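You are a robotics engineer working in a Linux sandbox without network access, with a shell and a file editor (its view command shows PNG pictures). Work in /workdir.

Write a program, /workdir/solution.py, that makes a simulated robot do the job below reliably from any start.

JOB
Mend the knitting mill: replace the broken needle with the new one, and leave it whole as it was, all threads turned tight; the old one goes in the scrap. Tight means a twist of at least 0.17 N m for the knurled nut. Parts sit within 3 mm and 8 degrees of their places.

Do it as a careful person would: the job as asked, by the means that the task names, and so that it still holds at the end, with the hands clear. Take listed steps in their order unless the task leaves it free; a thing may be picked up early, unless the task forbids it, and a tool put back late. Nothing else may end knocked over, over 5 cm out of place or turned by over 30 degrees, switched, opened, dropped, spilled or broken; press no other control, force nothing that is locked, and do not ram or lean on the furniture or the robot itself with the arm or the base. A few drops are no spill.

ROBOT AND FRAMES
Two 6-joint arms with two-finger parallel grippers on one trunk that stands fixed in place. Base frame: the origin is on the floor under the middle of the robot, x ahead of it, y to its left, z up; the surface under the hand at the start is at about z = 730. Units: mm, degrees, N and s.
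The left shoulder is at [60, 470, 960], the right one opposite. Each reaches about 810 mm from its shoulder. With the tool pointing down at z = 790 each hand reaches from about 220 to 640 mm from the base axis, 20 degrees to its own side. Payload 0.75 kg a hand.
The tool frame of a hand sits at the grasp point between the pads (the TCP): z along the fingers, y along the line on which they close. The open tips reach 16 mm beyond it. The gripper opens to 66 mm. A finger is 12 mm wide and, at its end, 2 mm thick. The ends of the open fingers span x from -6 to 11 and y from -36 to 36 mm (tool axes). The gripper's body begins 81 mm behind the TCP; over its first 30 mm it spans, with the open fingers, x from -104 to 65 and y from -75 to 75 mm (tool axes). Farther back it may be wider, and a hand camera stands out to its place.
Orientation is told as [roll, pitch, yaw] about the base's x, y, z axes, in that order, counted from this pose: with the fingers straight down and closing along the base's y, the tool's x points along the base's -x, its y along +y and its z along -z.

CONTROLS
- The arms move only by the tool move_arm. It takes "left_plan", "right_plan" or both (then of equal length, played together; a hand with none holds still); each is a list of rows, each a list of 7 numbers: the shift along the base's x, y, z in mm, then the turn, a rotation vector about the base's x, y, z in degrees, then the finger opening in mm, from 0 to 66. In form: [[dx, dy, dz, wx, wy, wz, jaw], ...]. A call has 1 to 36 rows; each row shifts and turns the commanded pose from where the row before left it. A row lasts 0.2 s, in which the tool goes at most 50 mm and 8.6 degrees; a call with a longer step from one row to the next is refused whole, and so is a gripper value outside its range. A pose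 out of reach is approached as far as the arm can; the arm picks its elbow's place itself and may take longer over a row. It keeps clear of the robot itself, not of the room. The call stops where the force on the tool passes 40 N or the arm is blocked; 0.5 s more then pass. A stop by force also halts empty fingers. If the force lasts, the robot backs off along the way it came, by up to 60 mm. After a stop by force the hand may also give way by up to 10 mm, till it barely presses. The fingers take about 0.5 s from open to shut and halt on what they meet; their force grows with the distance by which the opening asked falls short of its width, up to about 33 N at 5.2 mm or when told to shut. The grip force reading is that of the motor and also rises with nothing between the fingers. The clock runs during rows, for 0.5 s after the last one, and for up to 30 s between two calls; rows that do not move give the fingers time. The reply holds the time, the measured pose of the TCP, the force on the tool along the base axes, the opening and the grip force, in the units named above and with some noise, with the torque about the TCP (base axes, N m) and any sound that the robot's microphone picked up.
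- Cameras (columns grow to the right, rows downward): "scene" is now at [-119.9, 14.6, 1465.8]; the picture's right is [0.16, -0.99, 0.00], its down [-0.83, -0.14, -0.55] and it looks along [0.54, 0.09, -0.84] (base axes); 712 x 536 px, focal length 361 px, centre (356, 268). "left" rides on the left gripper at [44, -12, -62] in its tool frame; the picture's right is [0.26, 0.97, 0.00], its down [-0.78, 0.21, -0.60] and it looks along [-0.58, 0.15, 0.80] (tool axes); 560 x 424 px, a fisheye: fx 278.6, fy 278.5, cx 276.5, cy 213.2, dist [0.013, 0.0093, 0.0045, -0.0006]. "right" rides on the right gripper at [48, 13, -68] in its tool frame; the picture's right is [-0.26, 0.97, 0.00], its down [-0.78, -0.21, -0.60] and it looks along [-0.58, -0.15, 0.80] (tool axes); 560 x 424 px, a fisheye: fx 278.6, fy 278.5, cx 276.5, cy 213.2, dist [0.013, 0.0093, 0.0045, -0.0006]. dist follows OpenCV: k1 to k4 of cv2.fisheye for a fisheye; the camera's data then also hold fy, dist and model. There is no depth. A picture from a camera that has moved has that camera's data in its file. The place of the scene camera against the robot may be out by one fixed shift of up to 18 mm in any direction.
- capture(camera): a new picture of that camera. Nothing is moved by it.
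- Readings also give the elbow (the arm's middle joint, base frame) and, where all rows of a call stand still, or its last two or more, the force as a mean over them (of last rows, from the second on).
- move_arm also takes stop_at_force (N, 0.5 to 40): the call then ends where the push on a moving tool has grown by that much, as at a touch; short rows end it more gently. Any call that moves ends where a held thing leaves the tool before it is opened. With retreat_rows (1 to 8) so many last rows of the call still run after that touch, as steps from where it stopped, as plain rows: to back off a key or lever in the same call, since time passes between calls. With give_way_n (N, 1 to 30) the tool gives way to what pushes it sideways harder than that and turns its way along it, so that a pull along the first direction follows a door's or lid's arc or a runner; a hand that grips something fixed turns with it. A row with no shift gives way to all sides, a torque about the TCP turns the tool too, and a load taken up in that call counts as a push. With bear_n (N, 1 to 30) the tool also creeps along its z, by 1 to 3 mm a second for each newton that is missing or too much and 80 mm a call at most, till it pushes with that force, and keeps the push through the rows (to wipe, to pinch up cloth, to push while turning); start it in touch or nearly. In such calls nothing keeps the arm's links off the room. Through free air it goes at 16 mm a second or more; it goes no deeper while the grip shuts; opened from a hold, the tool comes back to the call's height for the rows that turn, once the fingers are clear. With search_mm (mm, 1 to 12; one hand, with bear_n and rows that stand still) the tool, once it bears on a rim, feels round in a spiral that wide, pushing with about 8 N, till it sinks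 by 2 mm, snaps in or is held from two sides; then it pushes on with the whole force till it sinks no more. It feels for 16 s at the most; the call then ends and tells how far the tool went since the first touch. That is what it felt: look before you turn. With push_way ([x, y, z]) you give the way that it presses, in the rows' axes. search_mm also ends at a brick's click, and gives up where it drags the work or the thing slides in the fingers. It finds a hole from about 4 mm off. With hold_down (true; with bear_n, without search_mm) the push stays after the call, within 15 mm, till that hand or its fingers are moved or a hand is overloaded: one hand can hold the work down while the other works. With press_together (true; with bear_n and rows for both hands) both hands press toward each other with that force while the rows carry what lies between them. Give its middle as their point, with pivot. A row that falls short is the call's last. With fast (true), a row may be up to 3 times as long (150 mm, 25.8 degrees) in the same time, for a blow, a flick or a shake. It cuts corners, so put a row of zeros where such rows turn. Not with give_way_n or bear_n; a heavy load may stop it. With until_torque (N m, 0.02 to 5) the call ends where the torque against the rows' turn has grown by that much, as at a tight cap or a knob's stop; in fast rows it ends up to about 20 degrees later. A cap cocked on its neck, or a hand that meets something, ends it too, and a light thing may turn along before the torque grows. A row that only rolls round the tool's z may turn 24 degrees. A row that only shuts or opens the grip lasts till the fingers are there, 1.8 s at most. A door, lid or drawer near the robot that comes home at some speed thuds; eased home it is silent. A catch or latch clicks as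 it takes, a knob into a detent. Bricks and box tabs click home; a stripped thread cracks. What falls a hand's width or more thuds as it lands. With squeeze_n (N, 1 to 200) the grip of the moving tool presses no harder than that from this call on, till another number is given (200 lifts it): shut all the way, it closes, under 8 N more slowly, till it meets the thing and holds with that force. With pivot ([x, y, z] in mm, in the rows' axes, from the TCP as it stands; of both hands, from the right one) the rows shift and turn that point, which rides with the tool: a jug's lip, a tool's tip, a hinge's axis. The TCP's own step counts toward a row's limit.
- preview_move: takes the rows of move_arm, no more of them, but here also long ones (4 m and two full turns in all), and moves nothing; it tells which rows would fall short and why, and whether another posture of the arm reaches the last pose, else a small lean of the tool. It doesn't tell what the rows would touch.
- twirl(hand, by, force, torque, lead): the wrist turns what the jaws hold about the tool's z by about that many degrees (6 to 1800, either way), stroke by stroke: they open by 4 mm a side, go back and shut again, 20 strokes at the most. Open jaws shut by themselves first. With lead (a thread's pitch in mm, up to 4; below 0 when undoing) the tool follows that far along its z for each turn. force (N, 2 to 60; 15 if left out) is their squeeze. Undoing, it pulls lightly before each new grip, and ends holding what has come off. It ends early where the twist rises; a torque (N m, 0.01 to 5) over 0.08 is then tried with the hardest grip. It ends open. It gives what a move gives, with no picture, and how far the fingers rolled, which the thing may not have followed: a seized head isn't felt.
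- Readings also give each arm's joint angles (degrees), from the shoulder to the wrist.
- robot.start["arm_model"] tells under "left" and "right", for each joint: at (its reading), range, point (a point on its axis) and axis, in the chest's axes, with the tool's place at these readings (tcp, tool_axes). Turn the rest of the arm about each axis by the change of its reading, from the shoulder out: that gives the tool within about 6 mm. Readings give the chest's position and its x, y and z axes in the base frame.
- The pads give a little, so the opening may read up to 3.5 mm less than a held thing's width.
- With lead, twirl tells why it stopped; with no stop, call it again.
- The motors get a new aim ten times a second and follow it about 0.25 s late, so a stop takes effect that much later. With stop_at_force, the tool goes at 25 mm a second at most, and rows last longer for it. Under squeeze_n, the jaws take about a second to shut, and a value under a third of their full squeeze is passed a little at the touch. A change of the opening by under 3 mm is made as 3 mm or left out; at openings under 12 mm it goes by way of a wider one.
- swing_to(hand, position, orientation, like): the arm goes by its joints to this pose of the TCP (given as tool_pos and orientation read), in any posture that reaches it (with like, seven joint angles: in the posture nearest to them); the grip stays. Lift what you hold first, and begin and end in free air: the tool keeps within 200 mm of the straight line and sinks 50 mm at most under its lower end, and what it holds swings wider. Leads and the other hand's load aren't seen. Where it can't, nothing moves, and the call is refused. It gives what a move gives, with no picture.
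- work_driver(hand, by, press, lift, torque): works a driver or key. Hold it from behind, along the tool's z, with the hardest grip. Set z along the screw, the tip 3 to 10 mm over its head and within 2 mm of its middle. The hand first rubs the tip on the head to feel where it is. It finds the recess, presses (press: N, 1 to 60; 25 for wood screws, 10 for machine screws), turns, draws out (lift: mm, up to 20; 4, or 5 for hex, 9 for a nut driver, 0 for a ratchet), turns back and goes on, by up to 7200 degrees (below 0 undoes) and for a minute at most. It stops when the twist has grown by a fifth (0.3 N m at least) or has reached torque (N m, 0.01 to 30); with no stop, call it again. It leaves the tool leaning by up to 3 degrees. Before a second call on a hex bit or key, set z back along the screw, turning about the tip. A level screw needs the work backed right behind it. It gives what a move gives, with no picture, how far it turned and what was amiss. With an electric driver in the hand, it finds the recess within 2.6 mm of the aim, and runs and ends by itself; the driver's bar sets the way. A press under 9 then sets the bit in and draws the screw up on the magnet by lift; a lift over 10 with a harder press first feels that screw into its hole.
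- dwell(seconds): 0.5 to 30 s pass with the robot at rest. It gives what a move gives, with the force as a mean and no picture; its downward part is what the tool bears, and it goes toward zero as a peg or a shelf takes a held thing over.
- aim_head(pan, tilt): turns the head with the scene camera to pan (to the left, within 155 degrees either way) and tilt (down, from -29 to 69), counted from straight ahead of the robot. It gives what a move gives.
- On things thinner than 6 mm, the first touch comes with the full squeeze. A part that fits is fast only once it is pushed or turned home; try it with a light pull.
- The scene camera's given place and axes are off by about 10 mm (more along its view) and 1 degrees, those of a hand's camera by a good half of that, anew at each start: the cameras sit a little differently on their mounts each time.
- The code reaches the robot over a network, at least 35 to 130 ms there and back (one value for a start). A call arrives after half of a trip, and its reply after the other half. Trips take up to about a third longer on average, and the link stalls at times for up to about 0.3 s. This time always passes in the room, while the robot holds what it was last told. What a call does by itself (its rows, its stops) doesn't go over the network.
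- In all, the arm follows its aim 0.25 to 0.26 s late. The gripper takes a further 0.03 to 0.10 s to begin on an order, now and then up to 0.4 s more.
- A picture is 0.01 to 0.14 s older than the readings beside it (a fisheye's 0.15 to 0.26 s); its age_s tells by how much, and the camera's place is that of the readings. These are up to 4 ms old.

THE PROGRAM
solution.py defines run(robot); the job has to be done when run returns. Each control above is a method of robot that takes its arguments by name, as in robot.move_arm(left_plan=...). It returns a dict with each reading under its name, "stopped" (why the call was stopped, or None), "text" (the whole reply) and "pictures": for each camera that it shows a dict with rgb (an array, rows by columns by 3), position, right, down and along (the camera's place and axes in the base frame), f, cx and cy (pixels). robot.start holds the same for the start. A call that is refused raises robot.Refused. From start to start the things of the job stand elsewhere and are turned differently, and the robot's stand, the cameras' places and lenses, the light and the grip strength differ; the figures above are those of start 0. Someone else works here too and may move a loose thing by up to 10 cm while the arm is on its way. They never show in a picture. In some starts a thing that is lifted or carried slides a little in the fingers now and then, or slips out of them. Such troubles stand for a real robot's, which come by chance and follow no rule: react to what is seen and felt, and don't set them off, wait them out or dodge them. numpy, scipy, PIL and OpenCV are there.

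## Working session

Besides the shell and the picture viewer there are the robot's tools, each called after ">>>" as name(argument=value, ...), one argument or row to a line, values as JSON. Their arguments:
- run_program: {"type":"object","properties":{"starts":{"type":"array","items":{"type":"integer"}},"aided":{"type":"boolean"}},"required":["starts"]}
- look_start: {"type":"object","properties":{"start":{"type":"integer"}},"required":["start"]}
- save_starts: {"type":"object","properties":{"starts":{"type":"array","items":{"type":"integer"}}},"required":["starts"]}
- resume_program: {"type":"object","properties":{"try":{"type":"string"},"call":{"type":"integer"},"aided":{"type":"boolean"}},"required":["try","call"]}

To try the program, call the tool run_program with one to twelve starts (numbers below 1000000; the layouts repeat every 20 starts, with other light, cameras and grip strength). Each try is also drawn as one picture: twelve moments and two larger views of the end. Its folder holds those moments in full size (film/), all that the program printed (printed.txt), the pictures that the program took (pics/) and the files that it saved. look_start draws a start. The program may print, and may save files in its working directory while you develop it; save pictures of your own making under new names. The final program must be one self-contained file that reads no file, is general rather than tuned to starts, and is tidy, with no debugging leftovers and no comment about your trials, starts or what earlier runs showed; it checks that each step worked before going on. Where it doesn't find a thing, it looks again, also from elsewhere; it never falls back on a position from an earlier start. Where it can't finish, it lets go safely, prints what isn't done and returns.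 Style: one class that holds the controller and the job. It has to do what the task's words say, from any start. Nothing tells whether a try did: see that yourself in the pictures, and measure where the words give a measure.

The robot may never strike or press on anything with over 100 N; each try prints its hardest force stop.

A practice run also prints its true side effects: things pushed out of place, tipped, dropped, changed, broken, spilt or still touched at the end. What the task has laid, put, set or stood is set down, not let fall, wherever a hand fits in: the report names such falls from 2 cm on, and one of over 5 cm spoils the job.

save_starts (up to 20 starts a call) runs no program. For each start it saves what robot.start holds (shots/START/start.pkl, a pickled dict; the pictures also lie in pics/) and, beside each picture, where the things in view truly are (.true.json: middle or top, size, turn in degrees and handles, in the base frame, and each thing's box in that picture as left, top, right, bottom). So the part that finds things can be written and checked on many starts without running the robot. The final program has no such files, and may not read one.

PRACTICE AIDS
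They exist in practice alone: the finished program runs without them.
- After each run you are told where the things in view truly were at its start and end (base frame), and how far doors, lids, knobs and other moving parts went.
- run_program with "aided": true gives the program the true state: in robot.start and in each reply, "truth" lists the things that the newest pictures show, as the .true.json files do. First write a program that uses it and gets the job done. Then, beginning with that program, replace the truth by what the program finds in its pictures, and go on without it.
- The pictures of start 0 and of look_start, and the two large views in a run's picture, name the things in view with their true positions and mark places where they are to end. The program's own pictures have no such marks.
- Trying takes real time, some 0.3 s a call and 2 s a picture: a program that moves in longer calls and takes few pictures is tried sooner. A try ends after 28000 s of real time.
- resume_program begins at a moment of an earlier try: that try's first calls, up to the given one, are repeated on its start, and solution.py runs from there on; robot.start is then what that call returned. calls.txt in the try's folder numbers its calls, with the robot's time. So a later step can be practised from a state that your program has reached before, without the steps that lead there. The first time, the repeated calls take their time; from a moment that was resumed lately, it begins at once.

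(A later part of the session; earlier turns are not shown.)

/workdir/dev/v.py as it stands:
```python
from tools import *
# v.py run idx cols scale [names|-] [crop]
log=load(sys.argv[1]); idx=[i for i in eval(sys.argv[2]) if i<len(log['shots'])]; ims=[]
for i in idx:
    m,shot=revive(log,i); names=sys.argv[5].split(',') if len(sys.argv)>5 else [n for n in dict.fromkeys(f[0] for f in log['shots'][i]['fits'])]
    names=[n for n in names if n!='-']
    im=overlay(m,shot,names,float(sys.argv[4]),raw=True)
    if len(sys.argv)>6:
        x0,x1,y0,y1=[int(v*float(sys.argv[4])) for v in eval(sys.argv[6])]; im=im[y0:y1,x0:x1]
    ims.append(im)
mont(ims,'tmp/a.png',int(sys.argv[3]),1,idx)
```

```bash
cd /workdir && cat runs/028_start1/notes.txt | cut -c1-150 | grep -v "^ *[0-9]* *[0-9]* pic.* mill True" 
```

```text
  1    1 pic 0 left left True 0.93 0.61 [2.7 5.4 4.7 0.5 0.6 0. ]
  2    2 pic 1 right right True 0.98 0.59 [-3.9  4.1  2.7  0.5  0.   0.3]
  9   12 pic 2 scene spot tray True [490. 279. 730.   0.   0. 112.]
  9   12 pic 2 scene spot stand True [ 488. -212.  730.    0.    0.   54.]
 11   16 pic 3 left left True 0.9 0.65 [ 0.  -0.1 -0.2 -0.   0.  -0.1]
 13   21 pic 4 left left True 0.96 0.93 [-0.1  0.1  0.2  0.   0.   0. ]
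 16   28 pic 5 right right True 0.85 0.78 [-0.  0.  0.  0.  0. -0.]
 18   33 pic 6 right right True 0.7 0.72 [-0.1  0.   0.1  0.  -0.   0. ]
 20   37 == mark survey old needle t 43.4
 24   48   press right 0 [ 60.3 -33.7  94.9] [-9.3, -8.5, 7.1]
 25   54   press right 11 [ 59.7 -34.1  94.6] [-0.9, 0.0, 26.2]
 25   54 grip left guide [  0.   0.  54.   0. -24.   0.] [-55.  42.  71.  19.  50. -48.]
 34  117   draw -0.0 [-0.2  0.3 -0.   0.1  0.2  0.1] [1.5, 1.1, -15.6] 14.8
 35  123   ! move_arm ['t: 70.7', 'heard: pop']
 35  123   draw -2.0 [ 0.3 -0.4  8.5  0.1 -0.  -0.1] [-2.1, 4.0, -11.1] 14.8
 36  127   draw -0.0 [-0.4 -0.8 19.3 -0.1  0.   0.1] [-0.1, 1.6, -8.8] 14.8
 37  132   draw -0.0 [-0.5 -0.7 29.7 -0.1 -0.   0.1] [0.1, 0.5, -9.1] 14.8
 39  139   press right 0 [ 56.6 -34.2 120.3] [10.6, 6.9, -8.1]
 42  153 pic 10 left guide True 0.71 0.54 [-0.1  0.  -0.6  0.4 -0.1  0.2]
 44  157 pic 11 left guide True 0.66 0.48 [-0. -0. -0. -0. -0.  0.]
 46  160 sink guide (15, 2, 20) [-0.2 -0.2 24.2 -0.1  0.   0.1]
 47  161   sink 0.0 [ 0.   1.1 18.1  0.1  0.  -0.1] [4.6, -3.0, 5.8]
 48  164   sink 0.0 [ 0.   1.4 17.8  0.1 -0.1  0.1] [-6.5, 4.7, 6.7]
 49  167   sink 2.0 [-0.8 -0.5  9.5 -0.   0.3 -0.3] [0.3, 0.7, 4.4]
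 49  167 sink guide (1, 2, 20) [-0.8 -0.5  9.5 -0.   0.3 -0.3]
 50  172   sink 0.0 [-0.7 -0.4  4.9 -0.1  0.2  0. ] [4.6, -4.4, 4.9]
 51  176   sink 0.0 [-0.5 -0.3  1.  -0.1  0.1  0.1] [5.0, -3.9, 5.4]
 55  185 pic 12 left guide True 0.71 0.6 [-0.4 -0.1  1.2  0.  -0.5 -0.1]
 55  185 == mark turn_guide_aside guide t 103.1
 64  214   roll -165 q -164.7 torque -0.08 [-0.35, -0.23, -0.05] 21.3 33.8 at [  1.   93.9 115.4]
 70  240   roll -165 q -164.5 torque -0.13 [0.3, 0.05, -0.04] 21.3 32.7 at [ -0.2  94.6 116.9]
 78  267   roll -165 q -164.7 torque -0.08 [0.12, 0.42, -0.05] 21.3 33.1 at [  0.3  94.7 115.2]
 84  293   roll -165 q -164.4 torque -0.15 [0.08, -0.35, -0.11] 21.5 33.0 at [ -1.8  96.1 117.1]
 91  319   roll -165 q -164.7 torque -0.09 [-0.01, 0.05, -0.1] 21.5 33.0 at [ -0.1  94.4 118.2]
 97  340   roll -165 q -165.0 torque -0.05 [0.18, 0.56, -0.02] 21.5 32.7 at [  1.   93.7 121.2]
105  369   roll -165 q -164.5 torque -0.14 [-0.14, -0.17, -0.06] 21.7 32.7 at [ -1.2  95.3 119.3]
106  372   draw -0.0 [ 0.5 -1.   6.2  0.2  0.1  0.2] [-0.8, 1.2, -9.0] 21.7
107  374   draw -0.0 [ 1.1 -2.2 18.2 -0.   0.1 -0.1] [0.2, 1.4, -8.3] 21.7
110  382 pic 21 left left nut True 0.74 0.41 [-0.2  0.  -0.   0.  -0.1 -0. ]
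111  384 sink left nut (-2, 0) [ 0.8 -0.4  6.8  0.1 -0.1 -0. ]
112  386   sink 0.0 [-0.1  0.   0.3 -0.  -0.2  0.2] [2.4, -3.6, 5.3]
113  387   sink 0.0 [ 2.2  0.4 -0.6  0.  -0.3  0.1] [-9.1, 9.0, 10.3]
117  393 pic 22 left left nut True 0.52 0.6 [ 2.4  1.2  0.1  0.  -0.1  0. ]
117  393 == mark undo_nut left nut t 223.2
127  425   roll -165 q -164.7 torque -0.09 [-0.1, 0.13, 0.0] 21.7 33.0 at [  1.8 -93.5 114.7]
133  449   roll -165 q -164.6 torque -0.12 [0.49, -0.09, -0.14] 21.7 32.8 at [ -0.4 -95.  114. ]
140  474   roll -165 q -164.8 torque -0.05 [-0.19, 0.0, 0.06] 21.7 32.5 at [  0.  -94.3 116.2]
146  497   roll -165 q -164.4 torque -0.14 [-0.48, 0.29, -0.05] 21.5 33.0 at [  0.7 -94.  116.7]
152  522   roll -165 q -164.5 torque -0.12 [-0.16, 0.14, -0.05] 21.5 33.1 at [  1.7 -93.5 119. ]
158  545   roll -165 q -164.6 torque -0.1 [-0.69, 0.15, 0.0] 21.3 33.4 at [  0.3 -93.9 119.1]
165  570   roll -165 q -164.8 torque -0.07 [0.15, -0.08, -0.07] 21.3 32.8 at [  0.6 -94.7 120. ]
166  572   draw -0.0 [ 0.2  0.6  6.4 -0.3  0.1  0. ] [-1.9, -2.0, -8.7] 21.3
167  573   draw -0.0 [ 0.5  0.6 18.7 -0.1  0.  -0.2] [0.8, 0.6, -8.8] 21.3
170  582 pic 31 right right nut True 0.95 0.26 [-0.2 -0.2  0.2  0.1  0.   0. ]
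171  583 sink right nut (-2, 0) [ 1.1 -0.8  7.   0.1  0.  -0.3]
172  585   sink 0.0 [ 0.4 -0.2  0.5  0.3  0.2 -0.2] [-8.6, -9.7, 5.3]
173  587   sink 0.0 [ 0.2  0.6 -0.5  0.3  0.2 -0. ] [-11.5, -12.7, 9.1]
177  592 pic 32 right right nut True 0.72 0.37 [-0.1  0.2 -0.   0.   0.  -0. ]
177  592 == mark undo_nut right nut t 343.0
177  592 grip left ring [ 57.  48.  28.  -0.  -0. -50.] [-47.  41.  69.  -0.  70.  18.]
187  617   draw -0.0 [ 0.8 -1.5  6.5  0.2  0.2 -0.1] [-5.0, 5.3, -7.9] 4.9
188  620   draw -0.0 [ 2.  -2.6 18.   0.2  0.2  0.1] [8.1, -7.7, -5.4] 4.9
189  623   draw -0.0 [ 2.5 -2.3 26.3  0.1  0.   0.2] [-0.8, 1.7, -8.9] 4.9
190  627   draw -0.0 [ 3.  -3.1 35.3  0.  -0.   0.2] [-0.9, 1.3, -8.5] 4.9
191  630   draw -0.0 [ 3.  -3.  44.5  0.1  0.   0.3] [-1.3, 0.3, -9.9] 4.9
194  639 pic 34 left ring True 0.69 0.42 [-0.6  0.2  1.4  0.4  2.  -0.1]
195  641 sink ring (-2, 0) [ 0.9 -0.7  8.3 -0.1  0.1  0.1]
196  642   sink 0.0 [ 2.  -0.4  1.5  0.  -0.4  0.2] [4.5, 0.3, 6.7]
197  644   sink 0.0 [ 2.3 -0.1 -1.4  0.1 -0.5  0.1] [4.1, -1.5, 8.6]
201  649 pic 35 left ring True 0.69 0.48 [-0.6  0.1 -0.6  0.  -0.   0.1]
201  649 == mark take_ring_off ring t 384.8
201  651 grip left old needle [  0.   0.  58.  37.  -0. 176.] [-59.  20. 113.  13.  25. -24.]
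212  669   draw -0.0 [0.2 0.3 4.4 0.2 0.1 0.1] [-1.0, 2.0, -9.8] 4.2
213  670   draw -0.0 [ 0.3  0.8 16.6  0.1  0.   0.2] [-0.6, 1.2, -10.2] 4.2
214  672   draw -0.0 [-0.5  0.7 29.9 -0.  -0.  -0.3] [-1.1, 1.1, -9.8] 4.2
215  673   draw -0.0 [-2.  -1.  42.3  0.  -0.1 -0.2] [-0.5, 0.8, -10.1] 4.2
218  685 pic 37 left tray True 0.99 0.74 [ 2.6 -0.3  1.  -0.   0.1 -0.2]
218  685 pic 37 left old needle True 0.67 0.38 [-0.3 -0.1  0.4  0.1 -0.4 -0.1]
219  687 sink old needle (-2, 0) [ 7.   0.5  4.3  0.1  0.  -0. ]
220  689   sink 0.0 [1.1 0.8 1.2 0.  0.1 0.1] [-12.2, 1.4, 6.2]
221  691   sink 0.0 [-1.1  1.1  0.4  0.2  0.  -0.3] [1.3, 1.7, 6.2]
222  692   sink 0.0 [-0.9  2.2 -0.1  0.3  0.  -0.5] [-13.1, 3.6, 9.9]
226  698 == mark scrap_needle old needle t 425.6
229  707 pic 39 right stand True 1.0 1.07 [-1.1  1.8 -0.7  0.1  0.1  7.7]
229  707 grip right new needle [ -0.   1.  60. -13. -13. -89.] [  27.   48.   67.   14.   75. -130.]
231  713 pic 40 right stand True 0.95 0.77 [-0.2  0.3 -1.   0.   0.   0.1]
236  720   draw -0.0 [-1.1 -0.2  3.5 -0.1  0.3 -0.1] [-2.6, -1.8, -8.3] 7.0
237  722   draw -0.0 [-1.4 -0.2 12.5  0.   0.3 -0.2] [1.0, -0.8, -8.1] 7.0
238  723   draw -0.0 [-1.9 -0.4 20.8 -0.   0.3  0.1] [-1.7, -1.5, -9.0] 7.0
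239  725   draw -0.0 [-2.4 -0.8 29.9  0.1  0.3  0.1] [0.3, 0.4, -7.9] 7.0
240  726   draw -0.0 [-2.7 -1.2 38.9  0.   0.2  0.1] [-3.1, -1.1, -8.1] 7.0
243  739 pic 41 right new needle True 0.67 0.6 [-0.5 -0.1 -0.2  0.   0.9 -0.1]
245  743 pic 42 right new needle True 0.73 0.48 [-0.2 -0.1  0.  -0.   0.2 -0.1]
250  752 sink new needle (22, 2, 28) [ 0.5 -0.4 31.1 -0.  -0.1  0.1]
251  754   sink 0.0 [ 0.9 -1.3 27.1 -0.3 -0.1  0.1] [2.7, 4.5, 8.0]
252  757   sink 0.0 [ 0.9 -1.9 26.5 -0.5 -0.   0.2] [-5.4, -13.9, 5.9]
253  761   sink 2.0 [-0.4  2.5 14.4  1.   0.2 -0. ] [-8.5, -16.2, 0.7]
253  761 sink new needle (1, 4, 28) [-0.4  2.5 14.4  1.   0.2 -0. ]
254  764   sink 0.0 [ 0.2  1.7  6.4  0.1  0.  -0. ] [13.0, 27.8, -2.6]
255  767   sink 0.0 [ 0.8  1.5  5.2 -0.1  0.2 -0.1] [3.2, 4.0, 8.2]
256  770   sink 2.0 [ 0.7  1.3  3.4 -0.1 -0.  -0.1] [3.3, 7.5, 9.4]
257  773   sink 2.0 [ 0.1  1.3  0.8  0.1 -0.2 -0.1] [-10.9, -23.0, 6.7]
261  783 pic 43 right new needle True 0.98 0.54 [-0.  -0.   0.3 -0.1  0.  -0.1]
261  783 == mark fit_needle new needle t 483.9
261  783 grip left ring [ 57.  48.  28.  -0.  -0. -50.] [ -7.  23. 125.  -0.  32.  58.]
264  790 pic 44 left ring True 0.7 0.49 [-0.5  0.2 -0.9  0.1  0.1 -0.1]
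269  795   draw -0.0 [-1.5  0.8  3.1 -0.1  0.4  0.3] [10.2, -2.1, -10.2] 4.9
270  797   draw -2.0 [-0.5  1.3  8.   0.  -0.1  0.1] [11.4, -0.8, -9.2] 4.9
271  798   draw -0.0 [-1.9  1.4 16.4  0.   0.3  0. ] [-1.8, -0.1, -10.7] 4.9
274  806 pic 45 left ring True 0.76 0.67 [-0.  -0.1  0.   0.5  1.2 -0.1]
278  813 pic 46 left ring True 0.69 0.63 [-0.   0.  -0.1  0.1 -0.1  0. ]
282  819 sink ring (7, 2, 15) [-0.5  0.4 18.6  0.1  0.2  0.1]
283  821   sink 0.0 [ 0.  -1.1 12.9 -0.1  0.1  0.1] [-5.1, 5.8, 1.9]
284  823   sink 0.0 [ 1.  -1.   9.6 -0.2 -0.   0.1] [2.9, -2.4, 4.4]
285  825   sink 0.0 [ 0.9 -1.2  7.6 -0.1  0.   0.1] [0.3, 0.2, 5.1]
285  825 sink ring (1, 4, 15) [ 0.9 -1.2  7.6 -0.1  0.   0.1]
286  828   sink 0.0 [ 1.3 -1.2  6.  -0.2 -0.2  0.1] [2.9, -0.2, 9.2]
287  830   sink 0.0 [ 1.  -1.   1.1  0.   0.1  0.1] [-3.0, 4.1, 4.0]
291  840 pic 47 left ring True 0.78 0.71 [ 0.3 -0.3  0.3  0.2  0.1 -0.1]
291  840 == mark fit_ring ring t 529.1
291  840 grip left left nut [ 0.  0. 24.  0. -0.  0.] [-46.  26. 121.  -0.  34.  11.]
293  843 pic 48 left left nut False 0.32 0.53 [-0. -0. -0.  0.  0. -0.]
293  843 TROUBLE Trouble("the left nut isn't where it was") ['do_up_nut', 'fetch', 'pick_up', 'grip', 'grip', 'close_in', 'look']
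293  843 == mark trouble t 533.6
295  847 pic 49 scene tray True 0.65 0.86 [-0.1 -0.1 -0.1  0.   0.  -0. ]
295  847 pic 49 scene stand True 0.75 0.95 [-0.6  0.3  0.   0.   0.  -0. ]
297  850 pic 50 left spot left nut True [307. 218. 750.   0. 180.  -0.]
299  853 pic 51 left spot left nut True [307. 217. 750.   4. 180.  -0.]
299  853 == mark recovered t 543.4
299  853 TROUBLE Trouble('no hand can carry the left nut') ['do_up_nut', 'fetch']
299  853 == mark trouble t 543.4
301  857 pic 52 scene tray True 0.65 0.84 [-0.1 -0.1 -0.1  0.   0.  -0. ]
301  857 pic 52 scene stand True 0.81 0.96 [-0.1  0.  -0.1  0.  -0.  -0. ]
303  860 pic 53 left spot left nut True [306. 217. 750.  -2. 180.   0.]
305  863 pic 54 left spot left nut True [306. 217. 750.  -2. 180.   0.]
305  863 == mark recovered t 553.5
305  863 TROUBLE Trouble('no hand can carry the left nut') ['do_up_nut', 'fetch']
305  863 == mark trouble t 553.5
307  866 pic 55 scene tray True 0.65 0.84 [-0.1 -0.1 -0.   0.   0.  -0. ]
307  866 pic 55 scene stand True 0.78 0.97 [-0.   0.  -0.1  0.  -0.   0. ]
309  870 pic 56 left spot left nut True [306. 217. 750.   0. 180.  -0.]
311  873 pic 57 left spot left nut True [307. 217. 750.  -4. 180.   0.]
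311  873 == mark recovered t 563.5
311  873 TROUBLE Trouble('no hand can carry the left nut') ['do_up_nut', 'fetch']
311  873 == mark trouble t 563.5
313  877 pic 58 scene tray True 0.63 0.84 [-0.  -0.1 -0.   0.   0.   0. ]
313  877 pic 58 scene stand True 0.78 0.97 [-0.   0.  -0.1  0.  -0.  -0. ]
315  880 pic 59 left spot left nut True [306. 217. 750.   8. 180.  -0.]
317  884 pic 60 left spot left nut True [307. 217. 750.  -1. 180.   0.]
317  884 == mark recovered t 573.5
317  884 TROUBLE Trouble('no hand can carry the left nut') ['do_up_nut', 'fetch']
317  884 == mark trouble t 573.5
317  884 == mark do_up_nut left nut t 573.5
```

```bash
cd /workdir && cat runs/028_start5/notes.txt | cut -c1-150 | awk '$1>=95' | grep -v "^ *[0-9]* *[0-9]* pic.* scene .* True" | grep -v "roll -165" | grep -v "== mark tr" | cut -c1-140 | awk '{ $2=""; print }' | head -150
```

```text
95  pic 19 left mill True 0.53 0.34 [ 0. -0. -0. 0. 0. 0.]
102  pic 20 left mill True 0.57 0.38 [ 0.1 -0.1 0. -0. 0. -0.1]
106  draw -0.0 [-0.1 -0.3 5.7 0.1 0. -0. ] [-0.4, 1.9, -7.6] 21.3
107  draw -0.0 [-0.4 -0.3 17.7 0.1 0.1 -0. ] [-0.8, 1.4, -8.6] 21.3
110  pic 21 left left nut True 0.81 0.57 [-0.1 0.1 0.1 -0. -0.1 0. ]
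111  sink left nut (-2, 0) [ 0.2 -0.4 8.1 -0. -0.2 0.1]
112  sink 0.0 [ 0.6 -0.5 1.2 0.1 0.2 0.1] [-6.5, 8.0, 4.5]
113  sink 0.0 [ 2.1 -0.3 1.3 -0.1 -0.3 -0. ] [3.1, -4.6, 15.6]
117  pic 22 left left nut False 0.38 0.72 [-0. 0. -0. -0. -0. -0.]
117  TROUBLE Trouble("the left nut isn't where it was") ['undo_nut', 'park', 'look']
121  pic 24 left spot left nut True [301. 157. 730. 0. -0. 1.]
123  pic 25 left spot left nut True [301. 159. 730. 0. -0. -0.]
123  == mark recovered t 240.1
123  == mark undo_nut left nut t 240.1
126  pic 26 right mill True 0.77 0.68 [-0.8 0.9 0.2 0.1 0. -0.1]
130  pic 27 right mill True 0.72 0.51 [-0. 0.1 0.1 0. 0. -0. ]
136  pic 28 right mill True 0.73 0.53 [ 0.4 -1.5 0.1 0. 0. -0.2]
142  pic 29 right mill True 0.7 0.52 [ 0. -0.1 -0.1 0. 0. -0. ]
148  pic 30 right mill True 0.7 0.51 [-0.1 -0. 0. 0. 0. 0.1]
154  pic 31 right mill True 0.76 0.55 [ 0.2 -0.3 0. -0. 0. -0.1]
162  pic 32 right mill True 0.68 0.52 [-0.1 -0.5 0. 0. 0. -0. ]
168  pic 33 right mill True 0.7 0.52 [-0. -0.2 0. 0. 0. -0.1]
172  draw -0.0 [-0.1 -0.2 5.5 0.1 -0.1 0.2] [-0.7, -2.1, -10.0] 21.3
173  draw -0.0 [-0.6 -0.7 16.8 0.1 -0.1 0.1] [-0.8, -2.6, -9.1] 21.3
176  pic 34 right right nut True 0.82 0.25 [ 0.3 0.2 -0.5 -0.1 0.1 -0. ]
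177  sink right nut (-2, 0) [ 0.1 -0.4 6.8 -0.1 0.1 -0.3]
178  sink 0.0 [-0. 0.5 0.1 0.2 0.1 -0.2] [4.1, -0.3, 5.7]
179  sink 0.0 [-0.4 2.5 -0.2 0.4 0.1 0. ] [-13.6, -3.4, 16.3]
183  pic 35 right right nut True 0.52 0.52 [-0.4 3.3 0. 0. 0. -0.5]
183  == mark undo_nut right nut t 359.6
183  grip right ring [-57. -48. 28. 0. -0. 130.] [ 64. 25. 99. 0. 56. -57.]
185  pic 36 right mill True 0.79 0.65 [ 0.3 0.8 -0.2 -0. -0. 0.2]
190  draw -0.0 [-0.6 -0.9 5.1 -0.4 0.1 0. ] [-1.5, -2.8, -10.2] 4.9
191  draw -0.0 [-1.5 -1.6 16.2 -0.3 0.2 0. ] [-1.2, -2.5, -10.5] 4.9
192  draw -0.0 [-2.1 -2.4 27.4 -0.3 0.2 0.1] [-1.0, -1.9, -9.6] 4.9
193  draw -0.0 [-3.1 -2.9 38.5 -0.3 0.2 0.1] [-2.0, -2.2, -9.9] 4.9
194  draw -0.0 [-3.9 -4.2 49.6 -0.3 0.2 0.1] [-0.4, -1.0, -10.3] 4.9
195  TROUBLE Trouble('the right hand has no clear way') ['take_ring_off', 'park', 'travel']
196  draw -0.0 [-0.2 0. 5.6 0. -0.1 0. ] [0.6, -2.1, -10.2] 4.9
197  draw -0.0 [-0.9 -0.4 17.2 0. 0. 0. ] [-0.5, -2.1, -9.8] 4.9
198  draw -0.0 [-1. -0.1 29.3 0. -0.1 0. ] [0.0, -2.7, -10.2] 4.9
199  draw -0.0 [-1.5 0.2 42. 0.1 -0. 0. ] [-0.6, -2.8, -9.4] 4.9
201  == mark recovered t 389.1
203  pic 38 right ring True 0.8 0.58 [ 0.3 -0. -3.7 -0.2 -0.9 -0.2]
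204  sink ring (-2, 0) [ 0.2 -0.5 6.5 -0.1 0.2 -0.2]
205  sink 0.0 [-0.2 -0.5 0.3 0.2 0. -0.4] [-8.9, -10.0, 6.4]
206  sink 0.0 [-1.2 -0.3 -0.6 -0.1 0.3 -0.1] [0.5, 1.8, 15.4]
210  pic 39 right ring True 0.79 0.74 [ 0.1 0.1 0.2 0. 0.1 -0.2]
210  == mark take_ring_off ring t 402.0
210  grip left old needle [ 0. 0. 58. 50. -0. 173.] [-73. 29. 99. 37. 30. -63.]
213  pic 40 left mill True 0.59 0.43 [ 1.4 2. -0.8 0.3 -0.1 -0.1]
217  draw -0.0 [-0.5 0.1 3.2 0.2 0.2 0.1] [-0.4, -0.1, -8.2] 4.2
218  draw -2.0 [-0.5 0. 9.5 0. -0.1 0.1] [-0.3, -3.5, -8.6] 4.2
219  draw -0.0 [-0.9 0. 18.6 0.2 0.2 -0.1] [-0.2, 1.9, -7.8] 4.2
220  draw -0.0 [-0.8 0.8 27.4 0.2 0.3 0.3] [0.9, 1.7, -7.7] 4.2
221  draw -0.0 [-1.1 1.6 36.3 0.2 0.2 0.2] [-0.5, 1.1, -8.5] 4.2
224  pic 41 left tray True 0.87 0.38 [-6.7 1.5 0.2 -0. 0. 1.4]
224  pic 41 left old needle True 0.67 0.32 [-0.2 0. 0.4 0.1 -0.4 -0.2]
225  sink old needle (-2, 0) [ 6.5 1.3 4.8 0.4 -0. -0.2]
226  sink 0.0 [ 2.3 2.6 2.8 -0. 0. -0.7] [-13.3, 6.8, 9.2]
227  sink 0.0 [ 1.2 2.8 2.4 0.1 0.1 -0.7] [4.5, 1.1, 10.9]
231  == mark scrap_needle old needle t 440.3
234  pic 43 right stand True 0.99 0.95 [-1. 3.6 -0.6 0.1 0.1 -0.8]
234  grip right new needle [ 0. 0. 58. 37. -0. 176.] [ 11. 33. 99. 32. 50. -106.]
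236  pic 44 right stand True 0.98 0.85 [ 0.8 0.3 1.4 -0.2 -0.1 -0.1]
240  draw -0.0 [-1. -0.3 4.7 -0.3 0.4 -0. ] [-2.2, -0.2, -8.7] 4.2
241  draw -0.0 [-1.4 -1. 15.6 -0.3 0.3 -0.4] [14.9, 3.8, -7.6] 4.2
242  draw -0.0 [-2.5 -0.9 25.7 -0.1 0.6 -0.2] [-3.8, -0.5, -8.4] 4.2
243  draw -0.0 [-2.6 -1.1 36.2 -0.1 0.5 -0.3] [-3.4, -0.5, -8.8] 4.2
247  pic 45 right mill True 0.49 0.24 [ 1.6 0. -1.3 -0.2 0. -0. ]
247  pic 45 right new needle True 0.61 0.28 [ 0.1 0. -0.2 0.1 0.1 0.6]
249  pic 46 right mill True 0.25 0.24 [ 0. -0. -0. -0. -0. -0.]
249  pic 46 right new needle True 0.62 0.27 [-0. 0. -0. 0. -0. 0.2]
252  sink new needle (22, 2, 28) [ 0.8 -0. 31.4 0.1 -0.2 0.1]
253  sink 0.0 [ 0.4 -0.8 25.4 -0.3 -0.2 0.2] [1.0, 6.4, 5.7]
254  sink 0.0 [ 0.3 -0.8 25.3 -0.3 -0.1 0.2] [-0.2, 0.9, 9.1]
255  sink 2.0 [ 0.6 0.5 17.5 0.1 -0.3 -0.2] [2.1, 6.7, 5.8]
255  sink new needle (1, 4, 28) [ 0.6 0.5 17.5 0.1 -0.3 -0.2]
256  sink 0.0 [ 1. -0.2 10.6 -0.1 -0.2 0.1] [1.3, 4.7, 5.4]
257  sink 0.0 [ 0.9 -0.2 4. 0. -0.1 0.1] [1.4, 5.7, 6.0]
258  sink 0.0 [ 0.8 -0.3 0.1 0. -0.1 0.1] [1.9, 5.8, 5.3]
262  pic 47 right mill True 0.51 0.35 [ 0.1 0.1 0.1 -0. -0. -0. ]
262  pic 47 right new needle True 0.79 0.5 [ 0.1 -0.3 -0.2 0. 0.3 0.5]
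262  == mark fit_needle new needle t 492.1
262  grip right ring [-57. -48. 28. 0. -0. 130.] [ 42. 27. 117. -0. 36. 36.]
264  pic 48 right ring True 0.78 0.72 [-0.7 0.4 0.3 0. 0.1 -0.1]
268  draw -0.0 [-1.8 -1.3 3.4 -0.3 0.4 0.1] [5.9, 7.3, -9.8] 4.9
269  draw -2.0 [-1.1 -0.9 10.9 0.2 -0.2 -0.2] [10.2, 9.6, -8.4] 4.9
272  pic 49 right mill True 0.57 0.43 [-0.5 -0.1 -0.5 -0. 0. -0. ]
272  pic 49 right ring True 0.78 0.77 [ 0.2 -0.1 0.3 0.6 -0.2 -0.1]
275  pic 50 right mill True 0.49 0.39 [ 0.3 0.2 -0.1 0.1 -0. -0. ]
275  pic 50 right ring True 0.6 0.67 [-0. -0. -0. 0. 0. 0.]
280  sink ring (7, 2, 15) [ 0.4 0.7 18.3 -0.1 -0. 0.1]
281  sink 0.0 [-0.8 -1.3 10.9 -0.1 0.1 -0. ] [2.2, 3.7, 5.9]
282  sink 0.0 [-0.9 -1.3 6.8 0.1 0.1 0.1] [2.6, 5.0, 4.5]
282  sink ring (1, 4, 15) [-0.9 -1.3 6.8 0.1 0.1 0.1]
283  sink 0.0 [-0.9 -1.3 1.8 0.1 0.2 0.1] [2.3, 4.4, 5.3]
287  pic 51 right mill True 0.68 0.56 [-0.2 -1. 0. -0.1 -0. 0. ]
287  pic 51 right ring True 0.89 0.74 [-0.6 -0.8 0.6 -0. -0. 0.1]
287  == mark fit_ring ring t 531.0
287  grip left left nut [ 0. 0. 24. -0. -0. -60.] [-52. 31. 110. -0. 39. 8.]
290  pic 52 left left nut True 0.71 0.64 [-0.1 -0.9 0.3 -0.1 -0. 2.5]
294  draw -0.0 [-1.8 0.9 3.9 0.3 0.4 -0. ] [5.3, -6.2, -8.1] 21.7
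295  draw -0.0 [-1.8 1. 14.4 0.1 0.2 0. ] [6.5, -7.6, -8.9] 21.7
298  pic 53 left mill True 0.59 0.49 [-0.5 -3.1 0.9 -0. -0.1 0.9]
298  pic 53 left left nut True 0.76 0.8 [-0.1 -0.1 0. 0.1 -0.1 0. ]
300  pic 54 left mill True 0.53 0.49 [ 0.2 0.2 -0.2 0. -0. -0. ]
300  pic 54 left left nut True 0.75 0.62 [-0. -0. -0. 0. -0.1 0. ]
300  sink left nut (6.5, 2, 9) [ 0.2 0.2 14.4 -0.2 0.1 -0.2]
301  sink 0.0 [ 0.1 0.3 7.6 -0.2 0.1 -0.1] [3.0, -2.4, 6.0]
302  sink 0.0 [-0.1 0.8 4.3 -0.1 0.1 -0.1] [3.0, -1.9, 6.9]
303  roll 165 q 164.9 torque -0.01 [0.38, 0.09, 0.04] 21.7 32.6 at [ 0.1 95.5 117.1]
306  pic 55 left mill True 0.61 0.3 [-0.7 0.5 -0.3 -0.1 -0.1 0.2]
309  roll 165 q 164.4 torque 0.06 [0.28, 0.09, 0.06] 22.4 6.7 at [ -0.5 94.2 120.1]
312  pic 56 left mill True 0.6 0.34 [-0.9 0.4 -0.1 -0.1 -0. 0.6]
315  roll 165 q 164.7 torque 0.02 [-0.1, -0.03, 0.09] 22.4 6.1 at [ -1. 94.9 118.8]
318  pic 57 left mill True 0.64 0.33 [-0.7 0.3 -0.2 -0. -0. 0.7]
321  roll 165 q 164.9 torque -0.01 [-0.06, 0.02, 0.09] 22.4 5.1 at [ -0.3 94.5 117.8]
324  pic 58 left mill True 0.62 0.3 [-0.5 0.5 -0.2 -0. 0. 0.8]
327  roll 165 q 164.8 torque 0.01 [-0.15, -0.14, 0.02] 22.2 5.4 at [ -0.7 94.8 117. ]
330  pic 59 left mill True 0.64 0.32 [-0.7 0.4 -0.1 -0. 0. 0.8]
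333  roll 165 q 164.6 torque 0.03 [0.42, 0.11, -0.01] 22.0 5.0 at [ -0.5 94.5 115.3]
336  pic 60 left mill True 0.63 0.33 [-0.8 0.4 -0.1 -0. 0. 0.5]
339  roll 165 q 164.7 torque 0.02 [0.27, 0.05, 0.03] 22.0 5.9 at [ -0.6 94.5 114.8]
342  pic 61 left mill True 0.62 0.29 [-0.8 0.5 -0.1 -0. 0. 0.8]
345  roll 165 q 164.6 torque 0.04 [0.04, 0.0, 0.2] 22.4 6.8 at [ 0.8 97.2 114.2]
348  pic 62 left mill True 0.64 0.3 [ 1.2 0.6 -0. -0. 0. -0.9]
351  ! move_arm ['t: 670.0', 'stopped in row 10 (left hand): the held thing left the tool; the commanded pose is now the measured one'
351  roll 165 q 50.9 torque -0.03 [-0.41, -0.02, -0.07] 0.0 2.4 at [ 9.7 102.1 113.6]
354  pic 63 left mill True 0.56 0.33 [ 3.9 6.1 0.4 -0.1 -0. -21.5]
354  TROUBLE Trouble('the mill has moved') ['do_up_nut', 'regrip']
361  pic 65 left mill True 0.69 0.65 [-0.4 -1. -0.1 -0.1 0. -0.1]
361  pic 65 left left nut True 0.93 0.96 [ 0.1 0.6 1.6 -0.7 0.1 -0.1]
361  == mark recovered t 692.2
363  pic 66 left mill True 0.62 0.54 [ 0.4 -0.1 0.6 -0. -0.1 -0. ]
367  pic 67 left mill False 0.44 0.31 [-0. -0. -0. 0. 0. -0.]
367  TROUBLE Trouble("the mill isn't where it was") ['do_up_nut', 'regrip', 'look']
373  pic 69 left mill True 0.72 0.62 [-0. 0. -0.4 -0. 0. 0. ]
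373  pic 69 left left nut True 0.82 1.01 [ 0. 0.2 0.5 -0. 0.1 -0. ]
373  == mark recovered t 717.7
375  pic 70 left mill True 0.6 0.53 [ 0.2 -0.2 0.5 -0. -0.1 -0. ]
379  pic 71 left mill False 0.44 0.3 [0. 0. 0. 0. 0. 0.]
379  TROUBLE Trouble("the mill isn't where it was") ['do_up_nut', 'regrip', 'look']
385  pic 73 left mill True 0.7 0.64 [-0.4 -0.3 -0.7 -0. 0.1 -0. ]
385  pic 73 left left nut True 0.89 1.0 [-0. -0. -0. 0.1 -0. -0. ]
385  == mark recovered t 743.2
387  pic 74 left mill True 0.6 0.54 [ 0.3 0.1 0.6 -0. -0.1 -0. ]
391  pic 75 left mill False 0.41 0.3 [ 0. -0. 0. -0. -0. -0.]
391  TROUBLE Trouble("the mill isn't where it was") ['do_up_nut', 'regrip', 'look']
397  pic 77 left mill True 0.69 0.62 [-0.3 0.3 -0.6 0. 0.1 0. ]
```

```bash
cd /workdir && cat runs/028_start2/notes.txt | grep -E "TROUBLE|False|!|roll 165|roll -?[0-9]\.|roll -?[0-9] |spot|== mark [a-s,u]" | cut -c1-190 | awk '{ $2=""; print }' | head -70; python dev/v.py 028_start8 "[9,11]" 2 1.2 mill
```

```text
9  pic 2 scene spot mill True [ 303. -100. 730. -0. 0. 50.]
9  pic 2 scene spot tray True [537. 222. 730. 0. -0. 88.]
9  pic 2 scene spot stand True [ 530. -283. 730. 0. -0. 78.]
20  == mark survey old needle t 44.9
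31  ! move_arm ['t: 67.8', 'heard: pop']
114  == mark undo_nut left nut t 213.7
175  == mark undo_nut right nut t 336.6
189  pic 35 right ring False 0.44 0.4 [ 0. -0. 0. -0. -0. -0.]
189  TROUBLE Trouble("the ring isn't where it was") ['take_ring_off', 'park', 'look']
195  == mark recovered t 372.7
218  pic 40 left old needle False 0.43 0.56 [ 0. 0. 0. 0. -0. -0.]
218  TROUBLE Trouble("the old needle isn't where it was") ['scrap_needle', 'look']
225  == mark recovered t 429.1
235  == mark scrap_needle old needle t 446.0
250  pic 46 right new needle False 0.39 0.26 [-0. 0. 0. -0. -0. -0.]
250  TROUBLE Trouble("the new needle isn't where it was") ['fit_needle', 'seat', 'enter', 'look']
256  == mark recovered t 488.7
269  == mark fit_needle new needle t 509.0
278  ! move_arm ['t: 526.3', 'stopped in row 8 (right hand): the held thing left the tool; the commanded pose is now the measured one']
278  TROUBLE Trouble('the right arm was stopped on its way') ['fit_ring', 'seat', 'enter', 'travel']
283  pic 53 right mill False 0.43 0.37 [ 0. 0. -0. -0. 0. 0.]
285  pic 54 right spot ring True [ 359. -344. 730. -0. 0. 78.]
287  pic 55 right spot ring True [ 360. -344. 730. 0. -0. 78.]
287  == mark recovered t 542.2
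307  == mark fit_ring ring t 570.3
327  roll 165 q 164.4 torque 0.06 [0.57, 0.08, 0.03] 21.4 32.6 at [ -0.4 93.6 119.5]
333  roll 165 q 164.2 torque 0.1 [-0.04, 0.06, 0.06] 22.0 8.6 at [ -1.5 92.8 119.7]
340  roll 165 q 164.1 torque 0.1 [0.26, 0.05, 0.11] 22.3 7.3 at [ 1.5 96.8 114.5]
347  roll 165 q 164.8 torque 0.02 [0.51, 0.02, 0.0] 22.3 8.2 at [ -0.5 94.1 115.7]
355  roll 165 q 164.4 torque 0.06 [0.28, -0.13, -0.01] 22.6 5.5 at [ -0.3 93.8 112.7]
361  roll 165 q 164.6 torque 0.04 [0.35, -0.06, -0.01] 22.3 7.7 at [ 2.6 95.5 115.7]
367  roll 165 q 164.3 torque 0.1 [-0.06, 0.03, 0.11] 22.3 4.8 at [ 0.5 95.7 114.3]
375  roll 2.1 q 1.2 torque 0.13 [-0.22, -0.31, 0.2] 21.7 33.8 at [ -2.1 91. 115.8]
376  roll 3.5 q 2.2 torque 0.2 [-0.23, -0.46, 0.22] 21.7 33.1 at [ -2.2 91.1 115.8]
377  roll 4.5 q 3.1 torque 0.23 [-0.23, -0.4, 0.22] 21.7 33.3 at [ -2.2 91.1 115.8]
378  roll 5.4 q 3.9 torque 0.22 [-0.15, -0.46, 0.26] 21.7 33.3 at [ -2.2 91.1 115.8]
379  roll 6.3 q 4.8 torque 0.22 [-0.24, -0.38, 0.29] 21.7 33.0 at [ -2.2 91.1 115.8]
380  roll 7.1 q 6.0 torque 0.17 [-0.25, 0.0, 0.23] 21.7 33.2 at [ -0.9 90.2 116.4]
381  roll 8.3 q 6.7 torque 0.25 [-0.27, 0.24, 0.33] 21.7 32.8 at [ -0.5 89.9 116.4]
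382  roll 9.0 q 7.4 torque 0.26 [-0.22, 0.28, 0.31] 21.7 33.0 at [ -0.3 89.9 116.4]
383  roll 9.7 q 8.0 torque 0.26 [-0.25, 0.24, 0.34] 21.7 33.4 at [ -0. 89.7 116.4]
390  == mark do_up_nut left nut t 726.2
409  roll 165 q 164.5 torque 0.04 [0.19, -0.27, 0.03] 21.7 32.8 at [ -1.7 -94.4 117.5]
412  pic 74 right mill False 0.4 0.31 [ 0. -0. -0. -0. -0. 0.]
412  TROUBLE Trouble("the mill isn't where it was") ['do_up_nut', 'regrip', 'look']
419  == mark recovered t 784.2
425  pic 78 right mill False 0.4 0.31 [-0. 0. -0. 0. 0. -0.]
425  TROUBLE Trouble("the mill isn't where it was") ['do_up_nut', 'regrip', 'look']
432  == mark recovered t 812.8
438  pic 82 right mill False 0.41 0.31 [-0. 0. -0. 0. 0. -0.]
438  TROUBLE Trouble("the mill isn't where it was") ['do_up_nut', 'regrip', 'look']
445  == mark recovered t 841.6
451  pic 86 right mill False 0.39 0.31 [-0. 0. -0. 0. 0. -0.]
451  TROUBLE Trouble("the mill isn't where it was") ['do_up_nut', 'regrip', 'look']
458  == mark recovered t 870.2
464  pic 90 right mill False 0.4 0.31 [-0. 0. -0. -0. 0. 0.]
464  TROUBLE Trouble("the mill isn't where it was") ['do_up_nut', 'regrip', 'look']
464  == mark do_up_nut right nut t 879.6
```

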